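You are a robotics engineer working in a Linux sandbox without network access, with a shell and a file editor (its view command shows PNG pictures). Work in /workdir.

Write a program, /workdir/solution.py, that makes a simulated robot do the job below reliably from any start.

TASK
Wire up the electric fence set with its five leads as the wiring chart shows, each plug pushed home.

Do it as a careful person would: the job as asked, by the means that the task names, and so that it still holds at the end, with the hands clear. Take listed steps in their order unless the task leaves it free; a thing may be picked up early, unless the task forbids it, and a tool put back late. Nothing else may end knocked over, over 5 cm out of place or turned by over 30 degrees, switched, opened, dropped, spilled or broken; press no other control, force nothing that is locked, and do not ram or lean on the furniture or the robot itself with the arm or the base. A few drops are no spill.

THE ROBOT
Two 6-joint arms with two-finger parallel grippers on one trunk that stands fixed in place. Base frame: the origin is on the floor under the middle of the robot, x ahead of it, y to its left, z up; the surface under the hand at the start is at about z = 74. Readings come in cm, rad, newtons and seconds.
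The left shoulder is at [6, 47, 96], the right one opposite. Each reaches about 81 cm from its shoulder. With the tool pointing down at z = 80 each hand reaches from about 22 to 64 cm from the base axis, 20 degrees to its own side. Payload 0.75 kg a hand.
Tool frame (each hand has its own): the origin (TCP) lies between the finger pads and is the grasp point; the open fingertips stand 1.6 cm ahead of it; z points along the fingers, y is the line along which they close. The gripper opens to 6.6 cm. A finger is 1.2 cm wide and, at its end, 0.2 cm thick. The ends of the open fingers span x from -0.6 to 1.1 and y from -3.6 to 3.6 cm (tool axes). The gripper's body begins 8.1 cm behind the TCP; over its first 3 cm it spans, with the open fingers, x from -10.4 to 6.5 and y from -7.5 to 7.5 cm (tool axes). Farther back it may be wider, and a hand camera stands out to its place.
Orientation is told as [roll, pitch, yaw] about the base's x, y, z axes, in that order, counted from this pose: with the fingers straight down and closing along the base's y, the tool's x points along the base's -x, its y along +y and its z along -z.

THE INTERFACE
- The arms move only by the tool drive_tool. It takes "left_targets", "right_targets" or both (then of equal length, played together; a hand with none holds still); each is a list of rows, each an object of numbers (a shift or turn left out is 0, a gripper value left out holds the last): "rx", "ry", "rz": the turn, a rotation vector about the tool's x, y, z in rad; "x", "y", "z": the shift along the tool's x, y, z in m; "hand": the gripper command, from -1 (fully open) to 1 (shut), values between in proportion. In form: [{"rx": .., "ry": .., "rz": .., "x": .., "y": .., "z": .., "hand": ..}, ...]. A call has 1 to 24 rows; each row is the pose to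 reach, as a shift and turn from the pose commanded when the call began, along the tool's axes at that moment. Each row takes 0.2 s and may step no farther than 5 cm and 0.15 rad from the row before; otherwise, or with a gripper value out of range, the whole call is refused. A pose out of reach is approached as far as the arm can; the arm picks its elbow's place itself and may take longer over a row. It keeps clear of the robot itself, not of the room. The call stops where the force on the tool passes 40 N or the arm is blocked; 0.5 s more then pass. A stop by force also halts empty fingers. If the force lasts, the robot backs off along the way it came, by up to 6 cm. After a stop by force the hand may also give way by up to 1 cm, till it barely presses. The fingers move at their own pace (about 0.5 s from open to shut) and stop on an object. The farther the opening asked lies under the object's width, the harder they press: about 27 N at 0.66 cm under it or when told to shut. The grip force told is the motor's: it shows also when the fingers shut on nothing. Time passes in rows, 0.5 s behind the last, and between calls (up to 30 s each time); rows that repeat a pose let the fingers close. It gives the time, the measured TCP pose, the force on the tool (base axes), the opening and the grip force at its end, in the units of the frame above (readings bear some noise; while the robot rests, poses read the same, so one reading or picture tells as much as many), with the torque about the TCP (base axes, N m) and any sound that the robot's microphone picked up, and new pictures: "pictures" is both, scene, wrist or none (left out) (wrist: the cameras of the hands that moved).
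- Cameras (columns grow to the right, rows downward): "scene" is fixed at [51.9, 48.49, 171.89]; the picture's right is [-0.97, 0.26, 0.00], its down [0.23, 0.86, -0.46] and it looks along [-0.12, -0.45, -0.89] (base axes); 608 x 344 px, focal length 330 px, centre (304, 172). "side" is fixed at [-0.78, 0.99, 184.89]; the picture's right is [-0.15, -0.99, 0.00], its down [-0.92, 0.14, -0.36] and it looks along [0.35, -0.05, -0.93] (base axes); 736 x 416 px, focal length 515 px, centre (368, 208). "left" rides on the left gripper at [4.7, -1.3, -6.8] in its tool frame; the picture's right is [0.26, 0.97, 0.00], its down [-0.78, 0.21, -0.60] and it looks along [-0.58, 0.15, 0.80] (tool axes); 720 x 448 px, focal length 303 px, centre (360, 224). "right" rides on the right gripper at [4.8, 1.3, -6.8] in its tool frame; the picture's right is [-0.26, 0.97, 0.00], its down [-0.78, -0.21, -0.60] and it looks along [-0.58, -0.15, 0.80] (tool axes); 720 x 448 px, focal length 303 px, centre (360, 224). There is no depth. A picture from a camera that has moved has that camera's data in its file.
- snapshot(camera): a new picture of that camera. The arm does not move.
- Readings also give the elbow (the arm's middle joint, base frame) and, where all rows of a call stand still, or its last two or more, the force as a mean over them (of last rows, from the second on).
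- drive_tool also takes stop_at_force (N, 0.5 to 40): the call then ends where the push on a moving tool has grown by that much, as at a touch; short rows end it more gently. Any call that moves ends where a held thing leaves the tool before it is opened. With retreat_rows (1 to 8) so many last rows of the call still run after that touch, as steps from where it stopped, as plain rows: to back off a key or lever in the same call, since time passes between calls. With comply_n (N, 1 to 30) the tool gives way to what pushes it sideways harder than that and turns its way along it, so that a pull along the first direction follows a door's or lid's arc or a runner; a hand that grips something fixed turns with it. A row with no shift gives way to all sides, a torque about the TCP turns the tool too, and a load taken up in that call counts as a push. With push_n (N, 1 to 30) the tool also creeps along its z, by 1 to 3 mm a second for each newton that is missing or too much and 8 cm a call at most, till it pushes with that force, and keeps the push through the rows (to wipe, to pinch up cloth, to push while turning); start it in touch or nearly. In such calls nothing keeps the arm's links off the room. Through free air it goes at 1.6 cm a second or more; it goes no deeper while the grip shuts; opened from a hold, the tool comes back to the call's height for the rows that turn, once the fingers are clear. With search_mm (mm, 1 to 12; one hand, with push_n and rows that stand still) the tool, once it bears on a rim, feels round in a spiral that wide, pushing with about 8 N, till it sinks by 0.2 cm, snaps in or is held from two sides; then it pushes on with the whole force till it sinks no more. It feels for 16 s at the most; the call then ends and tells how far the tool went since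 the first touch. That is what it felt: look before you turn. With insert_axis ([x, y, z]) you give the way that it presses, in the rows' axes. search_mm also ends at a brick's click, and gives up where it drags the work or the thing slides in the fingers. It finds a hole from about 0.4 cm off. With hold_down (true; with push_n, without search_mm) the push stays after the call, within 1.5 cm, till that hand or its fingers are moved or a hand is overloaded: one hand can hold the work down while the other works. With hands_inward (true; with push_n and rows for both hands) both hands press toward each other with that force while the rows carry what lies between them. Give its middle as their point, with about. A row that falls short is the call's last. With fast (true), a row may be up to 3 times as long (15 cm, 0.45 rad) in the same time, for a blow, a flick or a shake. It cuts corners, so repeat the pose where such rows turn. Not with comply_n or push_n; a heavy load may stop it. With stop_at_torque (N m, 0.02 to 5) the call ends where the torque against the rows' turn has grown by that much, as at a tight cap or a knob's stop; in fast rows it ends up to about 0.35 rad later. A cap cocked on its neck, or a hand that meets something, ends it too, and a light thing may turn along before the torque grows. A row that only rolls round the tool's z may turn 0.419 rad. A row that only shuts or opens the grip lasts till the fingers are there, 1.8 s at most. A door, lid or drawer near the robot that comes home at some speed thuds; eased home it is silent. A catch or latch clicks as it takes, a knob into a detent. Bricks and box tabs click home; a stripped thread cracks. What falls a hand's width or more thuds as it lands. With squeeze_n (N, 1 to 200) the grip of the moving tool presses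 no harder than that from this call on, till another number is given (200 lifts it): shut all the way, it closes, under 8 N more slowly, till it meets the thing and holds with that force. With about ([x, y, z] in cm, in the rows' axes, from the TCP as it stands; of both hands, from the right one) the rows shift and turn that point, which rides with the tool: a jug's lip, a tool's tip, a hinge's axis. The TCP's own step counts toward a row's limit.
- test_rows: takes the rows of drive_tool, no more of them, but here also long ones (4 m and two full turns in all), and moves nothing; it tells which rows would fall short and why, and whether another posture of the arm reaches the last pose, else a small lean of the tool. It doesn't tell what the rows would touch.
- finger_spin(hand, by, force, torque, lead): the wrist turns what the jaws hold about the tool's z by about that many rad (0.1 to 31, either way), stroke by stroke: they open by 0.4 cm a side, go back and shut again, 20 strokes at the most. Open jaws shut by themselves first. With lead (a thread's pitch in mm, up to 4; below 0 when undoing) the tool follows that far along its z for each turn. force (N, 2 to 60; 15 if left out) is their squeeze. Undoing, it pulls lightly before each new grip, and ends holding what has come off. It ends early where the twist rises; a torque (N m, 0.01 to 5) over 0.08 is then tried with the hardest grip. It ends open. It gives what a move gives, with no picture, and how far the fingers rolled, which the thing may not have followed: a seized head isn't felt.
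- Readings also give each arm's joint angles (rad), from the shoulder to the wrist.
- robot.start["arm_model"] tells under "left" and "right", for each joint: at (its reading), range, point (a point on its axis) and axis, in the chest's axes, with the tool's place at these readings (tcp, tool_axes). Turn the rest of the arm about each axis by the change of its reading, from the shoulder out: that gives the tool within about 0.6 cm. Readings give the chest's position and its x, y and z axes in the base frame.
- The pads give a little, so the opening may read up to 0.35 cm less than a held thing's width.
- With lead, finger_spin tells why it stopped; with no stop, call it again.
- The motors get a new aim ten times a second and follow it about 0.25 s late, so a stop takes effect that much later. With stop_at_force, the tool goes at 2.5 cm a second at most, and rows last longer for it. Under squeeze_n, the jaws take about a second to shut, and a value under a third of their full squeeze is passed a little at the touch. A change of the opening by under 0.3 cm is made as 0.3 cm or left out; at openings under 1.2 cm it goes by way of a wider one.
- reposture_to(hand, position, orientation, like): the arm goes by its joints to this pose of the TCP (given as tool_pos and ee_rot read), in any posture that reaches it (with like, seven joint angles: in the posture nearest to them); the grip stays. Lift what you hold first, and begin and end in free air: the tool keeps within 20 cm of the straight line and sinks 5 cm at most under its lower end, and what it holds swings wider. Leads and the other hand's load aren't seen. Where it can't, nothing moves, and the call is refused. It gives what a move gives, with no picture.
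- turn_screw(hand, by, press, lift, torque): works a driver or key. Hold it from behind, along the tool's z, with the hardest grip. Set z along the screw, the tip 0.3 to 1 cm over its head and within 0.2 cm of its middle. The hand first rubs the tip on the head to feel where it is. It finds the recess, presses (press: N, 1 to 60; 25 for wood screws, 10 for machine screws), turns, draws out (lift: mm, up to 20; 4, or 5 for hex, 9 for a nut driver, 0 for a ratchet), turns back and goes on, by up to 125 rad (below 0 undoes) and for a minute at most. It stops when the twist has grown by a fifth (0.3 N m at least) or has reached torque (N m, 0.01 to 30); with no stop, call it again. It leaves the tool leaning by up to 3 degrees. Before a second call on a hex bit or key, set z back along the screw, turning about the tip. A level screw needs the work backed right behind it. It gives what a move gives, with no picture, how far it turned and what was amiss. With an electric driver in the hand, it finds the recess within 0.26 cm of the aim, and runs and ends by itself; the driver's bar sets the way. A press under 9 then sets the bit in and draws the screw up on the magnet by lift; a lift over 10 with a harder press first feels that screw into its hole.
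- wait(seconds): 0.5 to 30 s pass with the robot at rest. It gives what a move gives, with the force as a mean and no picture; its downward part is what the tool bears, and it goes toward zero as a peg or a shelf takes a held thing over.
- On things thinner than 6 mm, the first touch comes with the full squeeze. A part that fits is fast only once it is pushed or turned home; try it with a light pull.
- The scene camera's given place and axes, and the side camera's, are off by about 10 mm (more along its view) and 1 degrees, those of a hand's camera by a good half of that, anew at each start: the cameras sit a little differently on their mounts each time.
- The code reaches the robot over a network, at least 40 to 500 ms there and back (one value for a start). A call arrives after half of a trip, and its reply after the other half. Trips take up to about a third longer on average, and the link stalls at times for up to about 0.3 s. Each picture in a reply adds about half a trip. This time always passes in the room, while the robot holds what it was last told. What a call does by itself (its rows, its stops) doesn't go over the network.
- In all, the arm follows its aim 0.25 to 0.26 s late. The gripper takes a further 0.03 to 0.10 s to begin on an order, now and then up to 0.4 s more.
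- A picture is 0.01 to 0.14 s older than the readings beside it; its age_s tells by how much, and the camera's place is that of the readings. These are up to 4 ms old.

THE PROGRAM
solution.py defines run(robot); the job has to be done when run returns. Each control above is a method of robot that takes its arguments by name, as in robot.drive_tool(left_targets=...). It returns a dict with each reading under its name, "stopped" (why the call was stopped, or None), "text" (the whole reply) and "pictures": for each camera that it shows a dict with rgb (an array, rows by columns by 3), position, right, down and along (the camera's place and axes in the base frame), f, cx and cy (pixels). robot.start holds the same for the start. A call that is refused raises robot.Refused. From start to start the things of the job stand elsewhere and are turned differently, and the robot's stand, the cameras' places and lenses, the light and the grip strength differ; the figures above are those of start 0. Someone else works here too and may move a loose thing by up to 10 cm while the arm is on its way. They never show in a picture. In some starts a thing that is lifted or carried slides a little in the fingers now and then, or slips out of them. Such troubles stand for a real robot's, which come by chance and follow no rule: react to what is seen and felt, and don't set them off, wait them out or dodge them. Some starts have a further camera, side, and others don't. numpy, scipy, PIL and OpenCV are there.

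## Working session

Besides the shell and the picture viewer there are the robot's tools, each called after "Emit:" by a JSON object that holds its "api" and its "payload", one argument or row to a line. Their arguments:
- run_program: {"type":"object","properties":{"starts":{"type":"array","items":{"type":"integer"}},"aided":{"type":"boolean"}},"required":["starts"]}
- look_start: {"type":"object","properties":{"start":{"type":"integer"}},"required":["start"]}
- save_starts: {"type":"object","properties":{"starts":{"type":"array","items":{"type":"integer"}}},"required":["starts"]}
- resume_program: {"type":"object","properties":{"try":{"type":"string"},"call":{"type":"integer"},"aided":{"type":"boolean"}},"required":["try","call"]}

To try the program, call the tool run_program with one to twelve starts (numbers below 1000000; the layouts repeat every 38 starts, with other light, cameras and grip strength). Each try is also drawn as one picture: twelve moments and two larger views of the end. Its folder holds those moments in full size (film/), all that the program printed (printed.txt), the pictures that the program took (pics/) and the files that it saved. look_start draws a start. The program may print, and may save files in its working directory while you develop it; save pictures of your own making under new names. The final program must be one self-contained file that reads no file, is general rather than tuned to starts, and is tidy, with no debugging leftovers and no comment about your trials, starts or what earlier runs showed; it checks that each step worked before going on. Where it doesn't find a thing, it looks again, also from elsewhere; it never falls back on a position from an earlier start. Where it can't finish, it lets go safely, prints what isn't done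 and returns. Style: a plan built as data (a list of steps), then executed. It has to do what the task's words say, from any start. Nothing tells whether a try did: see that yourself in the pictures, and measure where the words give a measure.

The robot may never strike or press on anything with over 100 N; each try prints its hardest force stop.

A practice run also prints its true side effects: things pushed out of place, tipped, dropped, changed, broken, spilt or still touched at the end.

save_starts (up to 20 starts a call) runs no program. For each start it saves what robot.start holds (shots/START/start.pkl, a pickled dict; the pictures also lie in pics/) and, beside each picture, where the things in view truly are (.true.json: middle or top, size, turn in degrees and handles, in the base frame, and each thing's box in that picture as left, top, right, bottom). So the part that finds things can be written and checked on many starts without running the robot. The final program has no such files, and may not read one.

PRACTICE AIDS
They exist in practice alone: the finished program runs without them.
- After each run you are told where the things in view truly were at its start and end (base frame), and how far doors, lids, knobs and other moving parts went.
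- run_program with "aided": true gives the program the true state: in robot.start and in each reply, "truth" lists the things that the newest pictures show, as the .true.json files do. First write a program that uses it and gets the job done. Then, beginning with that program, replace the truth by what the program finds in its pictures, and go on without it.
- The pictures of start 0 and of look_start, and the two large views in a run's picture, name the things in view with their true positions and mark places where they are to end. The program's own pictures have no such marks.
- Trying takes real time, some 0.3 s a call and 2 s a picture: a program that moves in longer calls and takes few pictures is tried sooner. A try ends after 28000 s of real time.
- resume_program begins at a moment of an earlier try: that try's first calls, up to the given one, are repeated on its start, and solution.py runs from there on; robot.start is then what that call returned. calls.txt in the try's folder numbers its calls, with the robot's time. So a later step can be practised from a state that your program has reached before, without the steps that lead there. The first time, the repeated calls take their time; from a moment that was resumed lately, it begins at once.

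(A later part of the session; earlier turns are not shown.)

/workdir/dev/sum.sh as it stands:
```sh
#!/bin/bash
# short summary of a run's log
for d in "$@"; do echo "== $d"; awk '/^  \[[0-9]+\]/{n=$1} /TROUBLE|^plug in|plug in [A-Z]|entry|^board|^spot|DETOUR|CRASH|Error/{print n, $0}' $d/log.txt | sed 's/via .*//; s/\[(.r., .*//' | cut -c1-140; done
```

```bash
cd /workdir; dev/sum.sh runs/024_start*
```

```text
== runs/024_start0
[12] board [50.06 27.28 -0.  ] {'left': array([ 0.73,  0.98, -1.86]), 'right': array([ 0.81,  0.62, -3.05])} 
[13] plug in blue BATERIA 12 V left [45.57 37.56 74.64]
[23] spot [38.53 40.31 74.69] [0.5  0.87 0.  ] cost 1.8
[48]    entry depth 0.66
[56] blue plug in BATERIA 12 V: home
[57] plug in blue REGULADOR BAT left [40.57 -5.67 74.53]
[85]    entry depth 0.21
[112]    entry depth 0.18
[136]    entry depth 0.12
[160]    entry depth 0.08
[175]    entry depth 0.16
[192]    entry depth 0.59
[196] TROUBLE the pin does not find the hole
[197] spot [33.99  0.78 74.69] [-0.17 -0.98  0.  ] cost 3.2
[210] TROUBLE the pin does not find the hole
[212] plug in blue REGULADOR BAT right [33.5  -1.84 74.43]
[226] spot [32.49 10.22 74.69] [-0.17  0.98  0.  ] cost 4.0
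[239] spot [35.49 10.6  74.69] [0.17 0.98 0.  ] cost 3.4
[250] TROUBLE the blue plug does not sit well in the fingers
[251] spot [32.49  8.34 74.69] [-0.17  0.98  0.  ] cost 2.6
[267] TROUBLE the blue plug does not sit well in the fingers
[270] plug in blue REGULADOR BAT right [32.19  6.34 74.4 ]
[292]    entry depth 0.15
[309]    entry depth 0.50
[317] blue plug in REGULADOR BAT: home
[318] plug in green TESTE TERRA right [ 42.42 -53.6   74.77]
[345]    entry depth 0.59
[352] green plug in TESTE TERRA: home
[353] plug in green ELETRIFICADOR TERRA right [ 40.78 -18.22  74.66]
[363] spot [ 38.42 -21.93  74.69] [0.17 0.98 0.  ] cost 2.7
[394]    entry depth 0.50
[412]    entry depth 0.57
[419] green plug in ELETRIFICADOR TERRA: home
[421] plug in yellow REGULADOR SOL left [37.19  2.11 74.48]
[439]    entry depth 0.03
[457]    entry depth 0.20
[482]    entry depth 0.64
[490] yellow plug in REGULADOR SOL: home
[491] plug in yellow PAINEL SOL left [41.99 31.14 74.39]
[501] spot [41.56 27.16 74.69] [0.5  0.87 0.  ] cost 2.2
[511] spot [37.06 25.42 74.69] [0.17 0.98 0.  ] cost 2.1
[519] TROUBLE the yellow plug does not sit well in the fingers
[520] spot [37.06 23.57 74.69] [0.17 0.98 0.  ] cost 1.8
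[528] TROUBLE the yellow plug does not sit well in the fingers
[529] plug in yellow PAINEL SOL left [36.04 24.2  74.73]
[538] spot [32.56 21.32 74.69] [-0.5   0.87  0.  ] cost 2.1
[549] spot [28.06 16.84 74.69] [-0.77  0.64  0.  ] cost 2.1
[561] TROUBLE the yellow plug does not sit well in the fingers
[562] spot [28.06 16.   74.69] [-0.77  0.64  0.  ] cost 1.5
[574] TROUBLE the yellow plug does not sit well in the fingers
[575] plug in yellow PAINEL SOL left [28.86 15.18 74.96]
[595]    entry depth 0.45
[602] yellow plug in PAINEL SOL: home
[604] plug in black REGULADOR CARGA right [28.97  6.19 74.59]
[630]    entry depth 0.51
[638] black plug in REGULADOR CARGA: home
[639] plug in black ELETRIFICADOR 12 V right [ 40.54 -16.42  74.53]
[668]    entry depth 0.51
[676] black plug in ELETRIFICADOR 12 V: home
[677] plug in red TESTE CERCA right [ 28.4  -37.38  74.51]
[702]    entry depth 0.19
[717]    entry depth 0.52
[724] red plug in TESTE CERCA: home
[725] plug in red ELETRIFICADOR CERCA right [ 34.82 -17.25  74.65]
[735] spot [ 32.44 -20.49  74.69] [-0.5   0.87  0.  ] cost 1.9
[753]    entry depth 0.51
[761] red plug in ELETRIFICADOR CERCA: home
== runs/024_start2
[12] board [50.06 27.62  0.  ] {'left': array([ 0.66, -0.99,  2.6 ]), 'right': array([-0.91,  1.12,  0.31])} 
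[14] plug in green ELETRIFICADOR TERRA right [42.37 -6.15 74.87]
[32]    entry depth 0.47
[39] green plug in ELETRIFICADOR TERRA: NOT home
[40] plug in green TESTE TERRA right [ 40.72 -45.55  74.65]
[50] spot [ 41.64 -46.04  74.69] [ 0.5  -0.87  0.  ] cost 3.0
[60] spot [ 38.64 -44.29  74.69] [ 0.17 -0.98  0.  ] cost 2.5
[70] TROUBLE the green plug does not sit well in the fingers
[71] spot [ 37.14 -42.5   74.69] [ 0.17 -0.98  0.  ] cost 2.3
[80] TROUBLE the green plug does not sit well in the fingers
[81] plug in green TESTE TERRA right [ 37.25 -42.57  74.4 ]
[112]    entry depth 0.58
[119] green plug in TESTE TERRA: home
[121] plug in yellow REGULADOR SOL left [37.68 -2.3  74.59]
[129] spot [38.59 -7.41 74.69] [ 0.17 -0.98  0.  ] cost 1.7
[140] spot [38.59 -2.03 74.69] [ 0.17 -0.98  0.  ] cost 1.4
[150] TROUBLE the yellow plug does not sit well in the fingers
[151] spot [38.59  0.43 74.69] [ 0.17 -0.98  0.  ] cost 1.2
[163] TROUBLE the yellow plug does not sit well in the fingers
[164] plug in yellow PAINEL SOL left [41.49 34.13 74.52]
[173] spot [41.56 33.75 74.69] [0.77 0.64 0.  ] cost 1.3
[203]    entry depth 0.50
[210] yellow plug in PAINEL SOL: home
[212] plug in yellow REGULADOR SOL right [39.93  6.18 74.83]
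[220] spot [37.09 15.31 74.69] [0.17 0.98 0.  ] cost 6.2
[234] spot [38.59 15.37 74.69] [0.17 0.98 0.  ] cost 6.2
[243] TROUBLE the yellow plug does not sit well in the fingers
[245] spot [37.09 15.99 74.69] [0.17 0.98 0.  ] cost 5.1
[264] TROUBLE the yellow plug does not sit well in the fingers
[266] plug in yellow REGULADOR SOL left [36.79 12.17 74.08]
[273] spot [37.09 12.76 74.69] [ 0.17 -0.98  0.  ] cost 2.7
[291]    entry depth 0.56
[300] yellow plug in REGULADOR SOL: NOT home
[301] plug in blue REGULADOR BAT left [33.79 -0.2  74.6 ]
[327]    entry depth 0.49
[336] blue plug in REGULADOR BAT: home
[337] plug in blue BATERIA 12 V left [38.81 22.35 74.56]
[346] spot [38.57 19.39 74.69] [0.17 0.98 0.  ] cost 2.3
[356] spot [35.57 17.37 74.69] [0.17 0.98 0.  ] cost 2.0
[367] TROUBLE the blue plug does not sit well in the fingers
[368] spot [35.57 18.84 74.69] [0.17 0.98 0.  ] cost 1.9
[378] TROUBLE the blue plug does not sit well in the fingers
[379] plug in blue BATERIA 12 V left [34.32 18.39 74.62]
[389] spot [35.57 18.09 74.69] [0.17 0.98 0.  ] cost 2.2
[399] spot [38.57 19.41 74.69] [0.17 0.98 0.  ] cost 2.0
[409] TROUBLE the blue plug does not sit well in the fingers
[410] spot [37.07 18.3  74.69] [0.17 0.98 0.  ] cost 1.7
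[420] TROUBLE the blue plug does not sit well in the fingers
[421] plug in blue BATERIA 12 V left [35.23 17.61 74.67]
[433] spot [35.57 17.54 74.69] [0.17 0.98 0.  ] cost 2.3
[443] spot [38.57 18.78 74.69] [0.17 0.98 0.  ] cost 2.0
[454] TROUBLE the blue plug does not sit well in the fingers
[455] spot [38.57 20.07 74.69] [0.17 0.98 0.  ] cost 1.8
[465] TROUBLE the blue plug does not sit well in the fingers
[467] plug in red TESTE CERCA right [ 27.24 -48.08  74.67]
[480] TROUBLE the socket does not show
[481] spot [ 40.13 -40.31  74.69] [ 0.94 -0.34  0.  ] cost 2.6
[493] TROUBLE the socket does not show
[497] plug in red ELETRIFICADOR CERCA right [ 29.75 -12.63  74.55]
[522]    entry depth 0.58
[529] red plug in ELETRIFICADOR CERCA: home
[530] plug in red TESTE CERCA right [ 40.19 -38.03  74.4 ]
[540] spot [ 40.13 -38.13  74.69] [ 0.5  -0.87  0.  ] cost 2.4
[550] spot [ 37.13 -39.53  74.69] [ 0.17 -0.98  0.  ] cost 2.1
[559] TROUBLE the red plug does not sit well in the fingers
[560] spot [ 37.13 -37.7   74.69] [ 0.17 -0.98  0.  ] cost 1.8
[568] TROUBLE the red plug does not sit well in the fingers
[569] plug in red TESTE CERCA right [ 34.63 -37.16  74.76]
[578] spot [ 34.13 -37.23  74.69] [-0.17 -0.98  0.  ] cost 2.1
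[588] spot [ 32.63 -32.42  74.69] [-0.5  -0.87  0.  ] cost 2.1
[596] TROUBLE the red plug does not sit well in the fingers
[597] spot [ 32.63 -34.09  74.69] [-0.5  -0.87  0.  ] cost 1.8
[605] TROUBLE the red plug does not sit well in the fingers
[606] plug in black ELETRIFICADOR 12 V right [ 26.71 -29.05  74.75]
[629]    entry depth 0.62
[637] black plug in ELETRIFICADOR 12 V: home
[639] plug in black REGULADOR CARGA left [38.69  0.35 74.7 ]
[642] TROUBLE the black plug is no longer where it lay
[645] TROUBLE the black plug is no longer where it lay
[647] plug in black REGULADOR CARGA right [38.63  0.66 74.71]
[656] spot [38.6  -5.76 74.69] [0.17 0.98 0.  ] cost 3.5
[686]    entry depth 0.52
[694] black plug in REGULADOR CARGA: home
== runs/024_start35
[12] board [49.85 37.66 -0.  ] {'left': array([ 2.52, -3.75, -0.56]), 'right': array([-1.2 ,  0.16,  1.57])} 
[14] plug in green TESTE TERRA right [ 38.64 -33.68  74.61]
[24] spot [ 38.28 -33.29  74.69] [ 0.77 -0.64  0.  ] cost 1.4
[32] spot [ 39.78 -28.96  74.69] [ 0.94 -0.34  0.  ] cost 1.4
[40] TROUBLE the green plug does not sit well in the fingers
[41] spot [ 39.78 -28.01  74.69] [ 0.94 -0.34  0.  ] cost 1.1
[49] TROUBLE the green plug does not sit well in the fingers
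[51] plug in green TESTE TERRA right [ 38.45 -27.48  74.73]
[82]    entry depth 0.51
[90] green plug in TESTE TERRA: home
[91] plug in green ELETRIFICADOR TERRA right [41.93 -7.26 74.61]
[101] spot [ 38.3  -13.74  74.69] [0.17 0.98 0.  ] cost 3.2
[123]    entry depth 0.58
[130] green plug in ELETRIFICADOR TERRA: home
[132] plug in yellow REGULADOR SOL left [36.56  8.21 74.59]
[153]    entry depth 0.59
[161] yellow plug in REGULADOR SOL: home
[162] plug in yellow PAINEL SOL left [38.91 38.15 74.71]
[173] spot [38.35 35.71 74.69] [0.17 0.98 0.  ] cost 2.5
[183] spot [35.35 33.9  74.69] [0.17 0.98 0.  ] cost 2.1
[192] TROUBLE the yellow plug does not sit well in the fingers
[193] spot [33.85 32.28 74.69] [-0.17  0.98  0.  ] cost 2.0
[202] TROUBLE the yellow plug does not sit well in the fingers
[203] plug in yellow PAINEL SOL left [34.09 31.1  74.57]
[215] spot [32.35 31.51 74.69] [-0.5   0.87  0.  ] cost 2.1
[237]    entry depth 0.70
[244] yellow plug in PAINEL SOL: home
[246] plug in red TESTE CERCA right [ 25.38 -35.9   74.62]
[265]    entry depth 0.47
[284]    entry depth 0.55
[291] red plug in TESTE CERCA: home
[292] plug in red ELETRIFICADOR CERCA right [36.46 -5.74 74.56]
[299] spot [32.3  -9.47 74.69] [-0.5   0.87  0.  ] cost 1.9
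[314]    entry depth 0.48
[322] red plug in ELETRIFICADOR CERCA: home
[325] plug in black ELETRIFICADOR 12 V right [ 26.81 -17.84  74.81]
[347]    entry depth 0.19
[365]    entry depth 0.59
[373] black plug in ELETRIFICADOR 12 V: home
[375] plug in black REGULADOR CARGA left [39.01 10.86 74.94]
[383] spot [38.32 -4.07 74.69] [ 0.17 -0.98  0.  ] cost 4.4
[401]    entry depth 0.54
[409] black plug in REGULADOR CARGA: home
[411] plug in blue BATERIA 12 V left [22.58 37.66 74.85]
[421] spot [24.84 36.88 74.69] [-0.5   0.87  0.  ] cost 1.8
[442]    entry depth 0.52
[449] blue plug in BATERIA 12 V: home
[450] plug in blue REGULADOR BAT left [31.72 10.83 74.68]
[463] spot [32.33 10.66 74.69] [-0.5  -0.87  0.  ] cost 1.2
[482]    entry depth 0.52
[491] blue plug in REGULADOR BAT: home
== runs/024_start7
[13] board [60.02 22.4   0.  ] {'left': array([ 2.96, -2.11, -1.03]), 'right': array([ 0.83, -1.28,  4.34])} 
[14] plug in yellow PAINEL SOL left [51.99 27.55 74.46]
[25] spot [51.52 27.9  74.69] [0.5  0.87 0.  ] cost 1.9
[36] spot [42.52 26.22 74.69] [0.5  0.87 0.  ] cost 1.7
[46] TROUBLE the yellow plug does not sit well in the fingers
[47] spot [41.02 24.92 74.69] [0.77 0.64 0.  ] cost 1.1
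[56] TROUBLE the yellow plug does not sit well in the fingers
[57] plug in yellow PAINEL SOL left [41.64 24.12 74.79]
[77]    entry depth 0.45
[86] yellow plug in PAINEL SOL: home
[88] plug in yellow REGULADOR SOL right [53.79  0.06 74.75]
[96] spot [50.07  9.26 74.69] [0.5  0.87 0.  ] cost 8.1
[129]    entry depth 0.15
[148]    entry depth 0.45
[168]    entry depth 0.77
[177] yellow plug in REGULADOR SOL: NOT home
[178] plug in green ELETRIFICADOR TERRA right [ 49.87 -23.45  74.71]
[190] spot [ 47.14 -23.37  74.69] [0.17 0.98 0.  ] cost 1.5
[198] spot [ 50.14 -28.2   74.69] [0.5  0.87 0.  ] cost 1.6
[207] TROUBLE the green plug does not sit well in the fingers
[208] spot [ 48.64 -29.98  74.69] [0.5  0.87 0.  ] cost 1.3
[215] TROUBLE the green plug does not sit well in the fingers
[216] plug in green TESTE TERRA right [ 41.21 -64.5   74.79]
[244]    entry depth 0.46
[252] green plug in TESTE TERRA: home
[253] plug in green ELETRIFICADOR TERRA right [ 47.84 -26.81  74.44]
[264] spot [ 47.14 -29.57  74.69] [0.17 0.98 0.  ] cost 2.2
[283]    entry depth 0.64
[290] green plug in ELETRIFICADOR TERRA: home
[292] plug in blue BATERIA 12 V left [46.86 28.27 74.78]
[316]    entry depth 0.88
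[325] blue plug in BATERIA 12 V: NOT home
[327] plug in blue REGULADOR BAT right [45.02 -5.84 74.87]
[336] spot [42.58  2.95 74.69] [-0.17  0.98  0.  ] cost 4.2
[350] spot [47.08  0.26 74.69] [0.17 0.98 0.  ] cost 3.4
[364] TROUBLE the blue plug does not sit well in the fingers
[365] spot [47.08  0.54 74.69] [0.17 0.98 0.  ] cost 3.1
[378] TROUBLE the blue plug does not sit well in the fingers
[381] plug in blue REGULADOR BAT right [46.88 -1.94 74.59]
[390] spot [47.08  0.3  74.69] [0.17 0.98 0.  ] cost 3.4
[415]    entry depth 0.23
[441]    entry depth 0.79
[450] blue plug in REGULADOR BAT: home
[451] plug in red ELETRIFICADOR CERCA right [ 43.43 -19.08  74.64]
[474]    entry depth 0.49
[482] red plug in ELETRIFICADOR CERCA: home
[483] plug in red TESTE CERCA right [ 46.92 -43.29  74.61]
[493] spot [ 42.67 -42.31  74.69] [-0.5  -0.87  0.  ] cost 2.4
[500] spot [ 41.17 -37.84  74.69] [-0.5  -0.87  0.  ] cost 2.1
[508] TROUBLE the red plug does not sit well in the fingers
[509] spot [ 41.17 -36.46  74.69] [-0.5  -0.87  0.  ] cost 1.9
[516] TROUBLE the red plug does not sit well in the fingers
[517] plug in red TESTE CERCA right [ 40.66 -35.88  74.47]
[525] spot [ 41.17 -35.37  74.69] [-0.5  -0.87  0.  ] cost 2.1
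[532] spot [ 42.67 -39.97  74.69] [-0.5  -0.87  0.  ] cost 2.2
[549]    entry depth 0.69
[561]    entry depth 0.57
[569] red plug in TESTE CERCA: NOT home
[570] plug in black REGULADOR CARGA right [37.54 -8.54 74.57]
[571] TROUBLE the black plug does not show from close by
[573] TROUBLE the black plug does not show from close by
[574] plug in black ELETRIFICADOR 12 V right [ 35.01 -34.93  74.71]
[575] TROUBLE the black plug does not show from close by
[577] TROUBLE the black plug does not show from close by
[578] plug in black REGULADOR CARGA right [37.53 -8.55 74.5 ]
[580] TROUBLE the black plug is no longer where it lay
[582] TROUBLE the black plug is no longer where it lay
[583] plug in black ELETRIFICADOR 12 V right [ 35.03 -34.92  74.76]
[584] TROUBLE the black plug does not show from close by
[586] TROUBLE the black plug does not show from close by
```

```bash
cd /workdir; for s in 0 2 7 35; do echo "== $s"; grep -E "^spot|^   held|^grasp|sunk|^plug in|TROUBLE" runs/024_start$s/log.txt | awk '/^plug in/{p=0; print; next} /^grasp/{g=$0; next} /sunk/{s=$0; n++; next} /^spot/{p=2; if(h!="")print g, h; h=""; print; next} /held/{ if(p>0){print s, $0; p=0; h=""} else h=$0; next}' | sed 's/tip \[.*\] //; s/  */ /g' | cut -c1-170 | grep -v "^plug in" | head -42; done
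```

```text
== 0
grasp [80. 0.] cost 3.0 held [1.27 0.07 1.16] back 1.02 depth 1.07 angle 84.8 skew 0.2 0.53
spot [38.53 40.31 74.69] [0.5 0.87 0. ] cost 1.8
 sunk, miss [ 0.44 -0.21 -0.16] up 0.40 Fz 13.1 held [1.27 0.12 1.43] back 1.15 depth 0.91 angle 63.0 skew -0.1 0.79
grasp [60. 5.] cost 1.2 held [ 1.03 -0.04 1.57] back 1.11 depth 0.77 angle 44.3 skew -1.3 0.66
spot [33.99 0.78 74.69] [-0.17 -0.98 0. ] cost 3.2
grasp [80. -5.] cost 3.3 held [1.31 0.01 1.25] back 1.08 depth 1.06 angle 79.5 skew -1.2 0.47
spot [32.49 10.22 74.69] [-0.17 0.98 0. ] cost 4.0
 sunk, miss [ 0.48 0.12 -0.25] up 0.50 Fz 11.2 held [ 1.33 -0.21 1.3 ] back 1.17 depth 0.84 angle 67.2 skew -0.1 0.76
spot [35.49 10.6 74.69] [0.17 0.98 0. ] cost 3.4
 sunk, miss [ 0.48 -0.01 -0.25] up 0.50 Fz 12.6 held [ 1.26 -0.19 1.26] back 1.10 depth 0.83 angle 66.9 skew -0.2 0.77
spot [32.49 8.34 74.69] [-0.17 0.98 0. ] cost 2.6
grasp [ 80. -15.] cost 3.5 held [ 1.33 -0.14 1.14] back 1.08 depth 1.09 angle 87.2 skew 1.7 0.53
spot [ 38.42 -21.93 74.69] [0.17 0.98 0. ] cost 2.7
 sunk, miss [ 0.7 0.12 -0.35] up 0.71 Fz 10.7 held [ 1.18 -0.19 1.66] back 1.09 depth 1.09 angle 58.6 skew 0.6 0.78
grasp [ 60. -22.] cost 2.1 held [1.18 0.05 2.11] back 1.06 depth 1.59 angle 60.6 skew 0.1 0.82
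spot [41.56 27.16 74.69] [0.5 0.87 0. ] cost 2.2
 sunk, miss [ 0.41 0.23 -0.41] up 0.58 Fz 12.4 held [1.14 0.11 2.24] back 1.14 depth 1.53 angle 51.4 skew -0.0 0.65
spot [37.06 25.42 74.69] [0.17 0.98 0. ] cost 2.1
 sunk, miss [ 0.39 -0.02 -0.38] up 0.54 Fz 9.9 held [1.08 0.08 2.55] back 1.05 depth 1.90 angle 51.7 skew -0.4 0.75
spot [37.06 23.57 74.69] [0.17 0.98 0. ] cost 1.8
grasp [90. 0.] cost 3.3 held [1.47 0.02 1.04] back 1.22 depth 1.02 angle 89.4 skew -0.5 0.62
spot [32.56 21.32 74.69] [-0.5 0.87 0. ] cost 2.1
 sunk, miss [ 0.19 0.03 -0.25] up 0.32 Fz 11.5 held [1.41 0.08 1.45] back 1.27 depth 0.93 angle 66.1 skew 0.2 0.80
spot [28.06 16.84 74.69] [-0.77 0.64 0. ] cost 2.1
 sunk, miss [ 0.14 -0.03 -0.3 ] up 0.33 Fz 12.3 held [1.39 0.03 1.43] back 1.25 depth 0.92 angle 65.9 skew 0.2 0.81
spot [28.06 16. 74.69] [-0.77 0.64 0. ] cost 1.5
grasp [80. 0.] cost 3.0 held [ 1.3 -0.1 1.1] back 1.06 depth 1.01 angle 85.4 skew 0.9 0.61
spot [ 32.44 -20.49 74.69] [-0.5 0.87 0. ] cost 1.9
 sunk, miss [ 0.57 0.11 -0.42] up 0.68 Fz 13.1 held [ 1.15 -0.16 1.5 ] back 1.03 depth 1.01 angle 61.5 skew 0.3 0.82
== 2
grasp [100. 0.] cost 4.2 held [ 1.68 -0.09 0.72] back 1.45 depth 0.96 angle 99.5 skew 0.8 0.53
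spot [ 41.64 -46.04 74.69] [ 0.5 -0.87 0. ] cost 3.0
 sunk, miss [ 0.37 0.01 -0.2 ] up 0.39 Fz 15.6 held [1.52 0.01 1.66] back 1.48 depth 0.89 angle 58.8 skew 2.5 0.23
spot [ 38.64 -44.29 74.69] [ 0.17 -0.98 0. ] cost 2.5
 sunk, miss [ 0.27 -0.03 -0.25] up 0.37 Fz 15.5 held [ 1.65 -0.04 1.5 ] back 1.52 depth 0.91 angle 67.5 skew 2.2 0.31
spot [ 37.14 -42.5 74.69] [ 0.17 -0.98 0. ] cost 2.3
grasp [80. 0.] cost 3.4 held [1.45 0.07 1.38] back 1.22 depth 1.14 angle 78.7 skew 0.8 0.51
spot [38.59 -7.41 74.69] [ 0.17 -0.98 0. ] cost 1.7
 sunk, miss [ 0.79 0.11 -0.55] up 0.92 Fz 11.5 held [1.51 0.03 1.43] back 1.39 depth 0.84 angle 64.7 skew 1.0 0.64
spot [38.59 -2.03 74.69] [ 0.17 -0.98 0. ] cost 1.4
 sunk, miss [ 0.77 -0.15 -0.54] up 0.90 Fz 12.8 held [1.45 0.05 1.5 ] back 1.30 depth 1.01 angle 67.8 skew 0.8 0.73
spot [38.59 0.43 74.69] [ 0.17 -0.98 0. ] cost 1.2
grasp [80. 0.] cost 3.0 held [ 1.33 -0.02 1.46] back 1.10 depth 1.23 angle 77.7 skew 0.5 0.58
spot [41.56 33.75 74.69] [0.77 0.64 0. ] cost 1.3
 sunk, miss [ 0.5 0.25 -0.35] up 0.59 Fz 14.1 held [ 1.24 -0.05 1.62] back 1.12 depth 1.10 angle 62.1 skew 0.5 0.81
grasp [110. 0.] cost 5.2 held [ 1.28 -0.06 0.76] back 1.10 depth 1.16 angle 110.7 skew 0.9 0.45
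spot [37.09 15.31 74.69] [0.17 0.98 0. ] cost 6.2
 sunk, miss [ 0.81 0.03 -0.9 ] up 1.21 Fz 11.9 held [1.61 0.08 1.57] back 1.51 depth 0.91 angle 64.0 skew -0.6 0.71
spot [38.59 15.37 74.69] [0.17 0.98 0. ] cost 6.2
 sunk, miss [ 1.01 0. -0.79] up 1.25 Fz 12.5 held [1.6 0.06 1.57] back 1.51 depth 0.91 angle 64.0 skew -0.5 0.72
spot [37.09 15.99 74.69] [0.17 0.98 0. ] cost 5.1
grasp [80. 0.] cost 3.0 held [ 1.06 -0.02 1.21] back 0.82 depth 1.10 angle 82.4 skew -0.3 0.65
spot [37.09 12.76 74.69] [ 0.17 -0.98 0. ] cost 2.7
 sunk, miss [ 0.88 -0.31 -0.47] up 0.91 Fz 11.2 held [0.9 0.04 1.33] back 0.73 depth 1.00 angle 63.2 skew 0.7 0.73
grasp [80. 0.] cost 3.0 held [ 1.28 -0.01 1.1 ] back 1.04 depth 0.95 angle 81.8 skew -0.3 0.49
spot [38.57 19.39 74.69] [0.17 0.98 0. ] cost 2.3
 sunk, miss [ 0.43 0.19 -0.36] up 0.55 Fz 11.3 held [ 1.18 -0.04 1.37] back 1.01 depth 0.97 angle 66.4 skew 0.2 0.74
spot [35.57 17.37 74.69] [0.17 0.98 0. ] cost 2.0
 sunk, miss [ 0.27 0.16 -0.51] up 0.57 Fz 13.3 held [ 1.19 -0.04 1.4 ] back 1.03 depth 0.97 angle 65.7 skew 0.3 0.73
spot [35.57 18.84 74.69] [0.17 0.98 0. ] cost 1.9
grasp [80. 0.] cost 3.0 held [ 1.68 -0.02 1.32] back 1.43 depth 1.20 angle 85.6 skew -0.7 0.60
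spot [35.57 18.09 74.69] [0.17 0.98 0. ] cost 2.2
 sunk, miss [ 0.47 0.18 -0.36] up 0.58 Fz 11.4 held [ 1.55 -0.04 1.67] back 1.40 depth 1.15 angle 68.4 skew 0.4 0.73
spot [38.57 19.41 74.69] [0.17 0.98 0. ] cost 2.0
 sunk, miss [ 0.38 0.1 -0.39] up 0.55 Fz 12.2 held [ 1.56 -0.06 1.7 ] back 1.43 depth 1.13 angle 66.5 skew 0.5 0.74
spot [37.07 18.3 74.69] [0.17 0.98 0. ] cost 1.7
grasp [80. 0.] cost 3.0 held [1.38 0.01 1.18] back 1.14 depth 1.11 angle 86.3 skew -0.4 0.58
spot [35.57 17.54 74.69] [0.17 0.98 0. ] cost 2.3
 sunk, miss [ 0.44 0.26 -0.38] up 0.57 Fz 9.9 held [ 1.32 -0.05 1.57] back 1.17 depth 1.10 angle 66.2 skew 0.5 0.71
spot [38.57 18.78 74.69] [0.17 0.98 0. ] cost 2.0
 sunk, miss [ 0.3 0.08 -0.47] up 0.56 Fz 11.2 held [ 1.34 -0.03 1.56] back 1.20 depth 1.07 angle 66.1 skew 0.6 0.74
spot [38.57 20.07 74.69] [0.17 0.98 0. ] cost 1.8
== 7
grasp [120. 0.] cost 4.5 held [ 1.69 -0.02 0.51] back 1.63 depth 1.28 angle 118.2 skew -2.1 0.46
spot [51.52 27.9 74.69] [0.5 0.87 0. ] cost 1.9
 sunk, miss [ 0.27 -0.03 -0.04] up 0.20 Fz 10.0 held [1.94 0.05 1.64] back 1.83 depth 0.96 angle 68.0 skew 0.3 0.76
spot [42.52 26.22 74.69] [0.5 0.87 0. ] cost 1.7
 sunk, miss [ 0.22 0.15 -0.16] up 0.26 Fz 9.6 held [1.97 0.01 1.68] back 1.87 depth 0.96 angle 67.1 skew 0.3 0.69
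spot [41.02 24.92 74.69] [0.77 0.64 0. ] cost 1.1
grasp [110. 15.] cost 7.4 held [1.42 0.1 1.02] back 1.24 depth 1.43 angle 109.2 skew -0.7 0.51
spot [50.07 9.26 74.69] [0.5 0.87 0. ] cost 8.1
 sunk, miss [ 0.3 0.03 -0.24] up 0.37 Fz 8.3 held [1.41 0.03 2.15] back 1.44 depth 1.31 angle 54.1 skew -0.3 0.71
grasp [60. -5.] cost 1.9 held [0.84 0.04 1.84] back 0.68 depth 1.50 angle 60.2 skew 1.1 0.67
spot [ 47.14 -23.37 74.69] [0.17 0.98 0. ] cost 1.5
 sunk, miss [ 0.67 0.12 -0.65] up 0.93 Fz 10.1 held [ 0.81 -0. 1.86] back 0.69 depth 1.46 angle 54.0 skew -0.1 0.65
spot [ 50.14 -28.2 74.69] [0.5 0.87 0. ] cost 1.6
 sunk, miss [ 0.8 0.15 -0.55] up 0.93 Fz 10.6 held [0.79 0.04 1.87] back 0.67 depth 1.47 angle 54.3 skew -0.3 0.61
spot [ 48.64 -29.98 74.69] [0.5 0.87 0. ] cost 1.3
grasp [80. 0.] cost 3.0 held [ 1.36 -0.1 0.98] back 1.11 depth 0.95 angle 88.5 skew 0.2 0.54
spot [ 47.14 -29.57 74.69] [0.17 0.98 0. ] cost 2.2
 sunk, miss [ 0.74 0.21 -0.5 ] up 0.85 Fz 12.8 held [ 1.42 -0.01 1.3 ] back 1.41 depth 0.51 angle 55.8 skew -2.4 0.75
grasp [100. 0.] cost 4.2 held [1.45 0.02 0.76] back 1.23 depth 1.04 angle 103.1 skew 0.5 0.35
spot [42.58 2.95 74.69] [-0.17 0.98 0. ] cost 4.2
 sunk, miss [ 0.61 0.05 -0.38] up 0.68 Fz 12.0 held [ 1.33 -0.06 1.33] back 1.16 depth 0.91 angle 68.8 skew -0.6 0.71
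spot [47.08 0.26 74.69] [0.17 0.98 0. ] cost 3.4
 sunk, miss [ 0.52 0.15 -0.42] up 0.65 Fz 11.1 held [ 1.28 -0.02 1.3 ] back 1.09 depth 0.95 angle 71.0 skew -0.1 0.70
spot [47.08 0.54 74.69] [0.17 0.98 0. ] cost 3.1
grasp [60. -5.] cost 3.9 held [ 1.03 -0.07 1.95] back 0.91 depth 1.49 angle 59.2 skew 0.1 0.72
spot [47.08 0.3 74.69] [0.17 0.98 0. ] cost 3.4
 sunk, miss [ 0.58 0.06 -0.36] up 0.64 Fz 10.7 held [ 1.04 -0.02 1.97] back 1.01 depth 1.34 angle 51.3 skew -0.4 0.69
grasp [80. 0.] cost 3.2 held [2.12 0.03 0.93] back 1.87 depth 0.89 angle 88.9 skew 1.4 0.60
spot [ 42.67 -42.31 74.69] [-0.5 -0.87 0. ] cost 2.4
 sunk, miss [ 0.66 -0.24 -0.81] up 1.05 Fz 12.0 held [ 1.85 -0.07 1.75] back 1.70 depth 1.18 angle 70.4 skew -2.3 0.58
spot [ 41.17 -37.84 74.69] [-0.5 -0.87 0. ] cost 2.1
 sunk, miss [ 0.55 -0.13 -0.89] up 1.04 Fz 10.2 held [ 1.8 -0.07 1.72] back 1.64 depth 1.20 angle 71.7 skew -2.0 0.57
spot [ 41.17 -36.46 74.69] [-0.5 -0.87 0. ] cost 1.9
grasp [60. 0.] cost 2.0 held [ 1.44 -0.03 2.69] back 1.33 depth 2.10 angle 63.6 skew 0.3 0.59
spot [ 41.17 -35.37 74.69] [-0.5 -0.87 0. ] cost 2.1
 sunk, miss [ 0.57 -0.28 -0.93] up 1.09 Fz 11.8 held [1.57 0.07 2.44] back 1.64 depth 1.47 angle 53.5 skew -0.0 0.68
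spot [ 42.67 -39.97 74.69] [-0.5 -0.87 0. ] cost 2.2
 sunk, miss [ 0.65 -0.23 -0.83] up 1.06 Fz 9.9 held [1.62 0.06 2.43] back 1.71 depth 1.42 angle 53.4 skew -0.1 0.70
== 35
grasp [80. 0.] cost 3.0 held [ 1.49 -0.12 1.07] back 1.25 depth 1.01 angle 86.8 skew 0.6 0.43
spot [ 38.28 -33.29 74.69] [ 0.77 -0.64 0. ] cost 1.4
 sunk, miss [ 0.59 -0.07 -0.33] up 0.63 Fz 15.1 held [ 1.36 -0.08 1.61] back 1.29 depth 0.96 angle 59.9 skew 2.8 0.28
spot [ 39.78 -28.96 74.69] [ 0.94 -0.34 0. ] cost 1.4
 sunk, miss [ 0.46 -0.19 -0.46] up 0.65 Fz 10.1 held [ 1.36 -0.06 1.65] back 1.34 depth 0.90 angle 56.0 skew 2.8 0.25
spot [ 39.78 -28.01 74.69] [ 0.94 -0.34 0. ] cost 1.1
grasp [ 90. -15.] cost 16.2 held [ 1.36 -0.02 1.56] back 1.12 depth 1.49 angle 86.4 skew 0.8 0.39
spot [ 38.3 -13.74 74.69] [0.17 0.98 0. ] cost 3.2
 sunk, miss [ 0.77 0.12 -0.52] up 0.89 Fz 11.4 held [ 1.32 -0.18 1.9 ] back 1.32 depth 1.11 angle 53.8 skew -0.2 0.72
grasp [80. 0.] cost 3.1 held [ 1.5 -0.05 1.12] back 1.26 depth 1.05 angle 86.8 skew -1.2 0.58
spot [38.35 35.71 74.69] [0.17 0.98 0. ] cost 2.5
 sunk, miss [ 0.41 0.02 -0.24] up 0.44 Fz 14.1 held [ 1.36 -0.03 1.47] back 1.23 depth 0.96 angle 65.1 skew -0.6 0.79
spot [35.35 33.9 74.69] [0.17 0.98 0. ] cost 2.1
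 sunk, miss [ 0.35 0.01 -0.37] up 0.51 Fz 13.4 held [ 1.36 -0. 1.68] back 1.22 depth 1.18 angle 65.5 skew -0.2 0.75
spot [33.85 32.28 74.69] [-0.17 0.98 0. ] cost 2.0
grasp [80. 0.] cost 3.1 held [ 1.44 -0.04 1.1 ] back 1.19 depth 1.03 angle 87.0 skew -0.9 0.67
spot [32.35 31.51 74.69] [-0.5 0.87 0. ] cost 2.1
 sunk, miss [ 0.58 0.14 -0.47] up 0.73 Fz 10.5 held [ 1.3 -0.06 1.55] back 1.18 depth 1.01 angle 62.9 skew -0.3 0.83
grasp [80. 0.] cost 3.0 held [ 1.4 -0.04 1.07] back 1.16 depth 0.96 angle 84.5 skew 0.7 0.60
spot [32.3 -9.47 74.69] [-0.5 0.87 0. ] cost 1.9
 sunk, miss [ 0.85 0.25 -0.59] up 0.99 Fz 12.0 held [ 1.3 -0.08 1.45] back 1.20 depth 0.86 angle 60.8 skew -0.8 0.77
grasp [80. -5.] cost 3.1 held [ 0.96 -0.04 1.11] back 0.72 depth 1.00 angle 80.6 skew -0.5 0.52
spot [38.32 -4.07 74.69] [ 0.17 -0.98 0. ] cost 4.4
 sunk, miss [ 1.21 -0.23 -0.92] up 1.47 Fz 10.6 held [0.93 0.06 1.42] back 0.79 depth 1.02 angle 59.7 skew 0.2 0.57
grasp [90. 15.] cost 9.5 held [ 1.55 -0.04 1.27] back 1.30 depth 1.36 angle 94.0 skew -1.4 0.56
spot [24.84 36.88 74.69] [-0.5 0.87 0. ] cost 1.8
 sunk, miss [ 0.6 0.06 -0.54] up 0.80 Fz 14.1 held [ 1.39 -0.01 1.89] back 1.36 depth 1.16 angle 57.4 skew 0.4 0.77
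grasp [60. 10.] cost 1.4 held [0.98 0.05 1.92] back 0.85 depth 1.49 angle 59.4 skew 0.6 0.73
spot [32.33 10.66 74.69] [-0.5 -0.87 0. ] cost 1.2
 sunk, miss [ 1. -0.54 -1.35] up 1.68 Fz 21.2 held [0.98 0.07 1.84] back 0.89 depth 1.33 angle 55.0 skew 0.2 0.73
```

```bash
cd /workdir; for s in 0 2 7 35; do echo "== $s"; grep -E "^spot|^   held|^grasp|sunk|^plug in|TROUBLE|refind" runs/024_start$s/log.txt | awk '/^plug in/{c=$3; side=$(NF-3); next} /^grasp/{g=$0; p=1; next} /refind/{r=$0; next} /sunk/{s=$0; next} /held/{ if(p>0){sub(/.*sunk, /,"",s); sub(/.*\] back/,"back",$0); sub(/moved.*/,"",r); print c,g,r,s, $0; p=0}; next}' | sed 's/tip \[.*\] //; s/  */ /g; s/refind//; s/cost [0-9.]*//' | cut -c1-190; done
```

```text
== 0
blue grasp [80. 0.]   [45.54 37.43 74.6 ] [ 0.11 0.99 -0.01] miss [ 0.03 0.18 -0.05] up 0.05 Fz 11.6 back 1.02 depth 1.07 angle 84.8 skew 0.2 0.53
blue grasp [60. 5.]   [40.61 -5.62 74.85] [ 0.12 -0.98 -0.14] miss [ 0.11 0.03 -0.07] up 0.12 Fz 13.5 back 1.06 depth 1.05 angle 60.2 skew 0.3 0.61
blue grasp [80. -5.]   [33.7 -1.34 74.82] [-0.74 -0.65 -0.18] miss [ 0.01 -0.1 0.02] up -0.02 Fz 1.7 back 1.08 depth 1.06 angle 79.5 skew -1.2 0.47
blue grasp [60. 0.]   [32.27 6.55 74.48] [-0.67 0.74 -0.02] miss [ 0.1 0.02 -0.1 ] up 0.14 Fz 12.8 back 0.97 depth 1.22 angle 61.6 skew 0.2 0.65
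green grasp [60. 5.]   [ 42.52 -53.59 74.69] [ 0.01 -1. 0. ] miss [ 0.12 0.05 -0.08] up 0.13 Fz 13.6 back 1.04 depth 1.19 angle 60.8 skew 0.8 0.51
green grasp [ 80. -15.]   [ 40.68 -18.73 74.86] [-0.48 0.84 -0.23] miss [ 0.07 0.16 -0.12] up 0.13 Fz 17.0 back 1.08 depth 1.09 angle 87.2 skew 1.7 0.53
yellow grasp [60. 0.]   [37.26 2.28 74.59] [-0.08 -1. -0.01] miss [ 0.03 0.02 -0.07] up 0.07 Fz 12.2 back 1.08 depth 1.16 angle 60.6 skew 0.7 0.71
yellow grasp [ 60. -22.]   [41.69 30.75 74.67] [-0.27 0.95 -0.16] miss [-0.1 0.11 -0.07] up 0.01 Fz 8.1 back 1.06 depth 1.59 angle 60.6 skew 0.1 0.82
yellow grasp [90. 0.]   [36.13 24.25 74.6 ] [-0.72 0.69 0.07] miss [-0.05 -0.01 0.05] up -0.05 Fz 4.3 back 1.22 depth 1.02 angle 89.4 skew -0.5 0.62
yellow grasp [60. 0.]   [28.81 15.26 74.34] [-0.95 0.32 -0. ] miss [-0.07 0. -0.16] up 0.11 Fz 13.1 back 1.22 depth 1.12 angle 62.0 skew -1.5 0.81
black grasp [60. 0.]   [28.66 5.91 74.42] [-0.02 1. 0.03] miss [ 0.26 0.07 -0.02] up 0.15 Fz 10.4 back 0.82 depth 1.14 angle 58.6 skew 1.0 0.70
black grasp [60. 15.]   [ 40.28 -16.36 75.57] [-0.86 -0.4 -0.31] miss [-0. 0.12 -0.05] up 0.04 Fz 2.4 back 1.45 depth 0.82 angle 61.2 skew 1.5 0.60
red grasp [55. 0.]   [ 28.36 -37.56 74.74] [ 0.16 -0.99 -0.03] miss [ 0.11 -0.08 -0.05] up 0.10 Fz 13.4 back 1.00 depth 1.23 angle 55.9 skew 0.8 0.51
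red grasp [80. 0.]   [ 34.85 -17.53 74.74] [-0.88 0.47 -0.04] miss [0.05 0.09 0.06] up -0.05 Fz 2.7 back 1.06 depth 1.01 angle 85.4 skew 0.9 0.61
== 2
green grasp [60. 0.]   [42.48 -6.11 74.91] [ 0.01 1. -0.01] miss [ 0.14 -0.08 0.07] up 0.01 Fz 14.1 back 0.94 depth 1.11 angle 61.4 skew 0.6 0.64
green grasp [100. 0.]   [ 40.67 -45.98 74.72] [-0.47 -0.88 -0.1 ] miss [-0.14 -0.18 0.06] up -0.03 Fz 4.7 back 1.45 depth 0.96 angle 99.5 skew 0.8 0.53
green grasp [60. 5.]   [ 36.93 -42.27 74.41] [-0.25 -0.97 -0.03] miss [ 0.06 -0.12 -0.1 ] up 0.11 Fz 9.7 back 1.04 depth 1.25 angle 64.0 skew 0.6 0.40
yellow grasp [80. 0.]   [37.77 -1.83 74.7 ] [-0.11 -0.99 -0.04] miss [-0.19 0. -0.12] up 0.08 Fz 11.7 back 1.22 depth 1.14 angle 78.7 skew 0.8 0.51
yellow grasp [80. 0.]   [41.33 34.21 74.49] [0.22 0.97 0.06] miss [ 0.12 -0.14 -0.12] up 0.14 Fz 17.7 back 1.10 depth 1.23 angle 77.7 skew 0.5 0.58
yellow grasp [110. 0.]   [39.81 6.99 75.26] [-0.69 -0.72 -0.11] miss [ 0.12 0.03 -0.09] up 0.04 Fz 8.4 back 1.10 depth 1.16 angle 110.7 skew 0.9 0.45
yellow grasp [80. 0.]   [36.57 12.48 74.62] [-0.51 0.86 -0.04] miss [ 0.32 -0.13 -0.04] up 0.10 Fz 13.9 back 0.82 depth 1.10 angle 82.4 skew -0.3 0.65
blue grasp [60. 0.]   [34.24 0.11 74.79] [ 0.09 -1. -0. ] miss [ 0.17 -0.2 -0.08] up 0.16 Fz 16.1 back 0.79 depth 1.37 angle 60.3 skew -0.3 0.65
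blue grasp [80. 0.]   [38.88 22.31 74.76] [-0.73 0.66 -0.18] miss [0.14 0.13 0.11] up -0.08 Fz 3.0 back 1.04 depth 0.95 angle 81.8 skew -0.3 0.49
blue grasp [80. 0.]   [34.31 18.38 74.54] [-0.81 0.58 -0.02] miss [-0.33 -0.01 -0.23] up 0.17 Fz 13.6 back 1.43 depth 1.20 angle 85.6 skew -0.7 0.60
blue grasp [80. 0.]   [35.27 17.67 74.59] [-0.86 0.52 -0.04] miss [ 0.03 0.04 -0.15] up 0.15 Fz 10.8 back 1.14 depth 1.11 angle 86.3 skew -0.4 0.58
red grasp [55. 0.]   [ 27.04 -48.09 74.43] [-0.1 -0.99 -0.04] miss [ 0.07 -0.1 -0.01] up 0.05 Fz 10.5 back 1.11 depth 0.99 angle 57.2 skew -1.0 0.52
red grasp [55. 0.]   [ 29.91 -13.36 74.66] [ 0.24 0.97 -0.03] miss [ 0.08 -0.01 0.01] up 0.04 Fz 5.0 back 1.08 depth 1.15 angle 54.9 skew 0.7 0.66
red grasp [80. 0.]   [ 40.09 -38.14 74.77] [-0.94 -0.31 -0.15] miss [-0.1 0.04 -0.05] up 0.03 Fz 2.6 back 1.31 depth 1.00 angle 83.1 skew 0.7 0.53
red grasp [80. 0.]   [ 34.65 -37.31 74.59] [-0.98 -0.19 0.02] miss [-0.01 -0.02 -0.04] up 0.04 Fz 3.1 back 1.20 depth 1.12 angle 82.7 skew -0.1 0.57
black grasp [55. 0.]   [ 26.65 -29.15 74.44] [ 0.04 -1. -0.02] miss [0.28 0.09 0.06] up 0.11 Fz 14.0 back 0.89 depth 1.01 angle 53.0 skew -0.3 0.31
black grasp [80. -5.]   [38.52 0.53 75.08] [-0.93 0.35 -0.13] miss [ 0.07 -0.11 0.04] up -0.03 Fz 4.3 back 1.10 depth 1.04 angle 81.3 skew 0.5 0.40
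== 7
yellow grasp [120. 0.]   [52.32 27.58 74.95] [-0.04 1. 0.07] miss [-0.29 0.27 -0.08] up 0.21 Fz 12.7 back 1.63 depth 1.28 angle 118.2 skew -2.1 0.46
yellow grasp [55. 0.]   [40.97 24.52 74.26] [0.76 0.65 0.02] miss [ 0.11 0.04 -0.08] up 0.13 Fz 11.8 back 0.90 depth 1.21 angle 55.5 skew 0.9 0.74
yellow grasp [110. 15.]   [53.04 0.63 74.8 ] [-0.36 -0.93 -0.11] miss [0.2 0.27 0.02] up -0.08 Fz 5.1 back 1.24 depth 1.43 angle 109.2 skew -0.7 0.51
green grasp [60. -5.]   [ 49.9 -22.75 74.55] [0.2 0.98 0.04] miss [ 0.23 0.24 -0.16] up 0.25 Fz 14.9 back 0.68 depth 1.50 angle 60.2 skew 1.1 0.67
green grasp [55. 0.]   [ 41.4 -64.16 74.77] [-0. -1. -0.01] miss [ 0.21 -0.19 -0.2 ] up 0.29 Fz 13.1 back 0.97 depth 1.18 angle 58.3 skew -0.4 0.49
green grasp [80. 0.]   [ 47.98 -26.81 74.84] [-0.77 0.59 -0.24] miss [-0.05 0.12 -0.04] up 0.03 Fz 1.7 back 1.11 depth 0.95 angle 88.5 skew 0.2 0.54
blue grasp [55. 0.]   [46.1 28.4 74.12] [0.09 1. 0.02] miss [ 0.22 -0.16 -0.06] up 0.17 Fz 13.5 back 0.82 depth 1.20 angle 55.1 skew -1.2 0.77
blue grasp [100. 0.]   [45.1 -5.81 74.63] [-0.86 -0.5 -0.02] miss [-0.04 -0.04 -0.02] up 0.03 Fz 9.3 back 1.23 depth 1.04 angle 103.1 skew 0.5 0.35
blue grasp [60. -5.]   [46.47 -1.87 74.48] [-0.43 0.9 0.02] miss [ 0.05 0.25 -0.26] up 0.25 Fz 13.2 back 0.91 depth 1.49 angle 59.2 skew 0.1 0.72
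red grasp [55. 0.]   [ 43.3 -18.18 74.72] [0.14 0.99 0.02] miss [ 0.21 0.13 -0.12] up 0.22 Fz 11.4 back 0.76 depth 1.31 angle 56.8 skew -1.0 0.72
red grasp [80. 0.]   [ 46.91 -42.51 74.63] [-0.89 -0.4 -0.24] miss [-0.32 -0.08 -0. ] up -0.05 Fz 2.6 back 1.87 depth 0.89 angle 88.9 skew 1.4 0.60
red grasp [60. 0.]   [ 40.71 -35.66 74.8 ] [-0.98 -0.19 0.01] miss [ 0.36 0.13 -0.87] up 0.94 Fz 12.5 back 1.33 depth 2.10 angle 63.6 skew 0.3 0.59
== 35
green grasp [80. 0.]   [ 39.21 -33.42 74.6 ] [-0.09 -1. -0.01] miss [-0.03 0.04 -0.07] up 0.06 Fz 11.5 back 1.25 depth 1.01 angle 86.8 skew 0.6 0.43
green grasp [55. 0.]   [ 39. -27.64 74.63] [ 0.91 -0.41 0. ] miss [ 0.04 -0.08 -0.03] up 0.05 Fz 6.0 back 1.06 depth 1.11 angle 52.8 skew 0.3 0.54
green grasp [ 90. -15.]   [42.35 -7.56 74.74] [-0.34 0.94 -0.1 ] miss [-0.01 -0.06 0.05] up -0.05 Fz 1.5 back 1.12 depth 1.49 angle 86.4 skew 0.8 0.39
yellow grasp [60. 5.]   [37.8 9.36 75.39] [-0.01 -1. 0.01] miss [ 0.05 -0.12 0.07] up -0.04 Fz 3.5 back 0.93 depth 1.26 angle 61.4 skew -0.8 0.68
yellow grasp [80. 0.]   [39.39 38.74 75.01] [-0.69 0.68 -0.25] miss [-0.02 0.12 0.03] up -0.03 Fz 2.8 back 1.26 depth 1.05 angle 86.8 skew -1.2 0.58
yellow grasp [80. 0.]   [34.27 31.72 74.84] [-0.82 0.57 -0.08] miss [ 0.03 -0.06 -0.04] up 0.04 Fz 2.0 back 1.19 depth 1.03 angle 87.0 skew -0.9 0.67
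red grasp [55. 0.]   [ 25.94 -35.53 74.69] [-0.2 -0.98 0.02] miss [ 0.1 0.01 -0.05] up 0.10 Fz 10.2 back 1.00 depth 1.09 angle 54.0 skew 0.1 0.59
red grasp [80. 0.]   [36.91 -5.82 74.9 ] [-0.83 0.53 -0.17] miss [-0.03 -0.29 -0.04] up 0.03 Fz 1.8 back 1.16 depth 0.96 angle 84.5 skew 0.7 0.60
black grasp [55. 0.]   [ 27.42 -18.43 74.54] [-0.03 -1. 0. ] miss [ 0.31 0.02 -0.04] up 0.21 Fz 13.1 back 0.79 depth 1.16 angle 54.8 skew -0.6 0.48
black grasp [80. -5.]   [39.28 10.71 75.01] [-0.93 0.36 -0.13] miss [ 0.53 -0.1 -0.03] up 0.12 Fz 12.2 back 0.72 depth 1.00 angle 80.6 skew -0.5 0.52
blue grasp [90. 15.]   [23.2 37.09 74.82] [-0.03 1. 0.02] miss [-0.01 0.17 -0.11] up 0.11 Fz 25.7 back 1.30 depth 1.36 angle 94.0 skew -1.4 0.56
blue grasp [60. 10.]   [31.65 10.35 75.58] [-0.81 -0.58 0. ] miss [ 0.12 -0.03 0.02] up 0.05 Fz 8.3 back 0.85 depth 1.49 angle 59.4 skew 0.6 0.73
```

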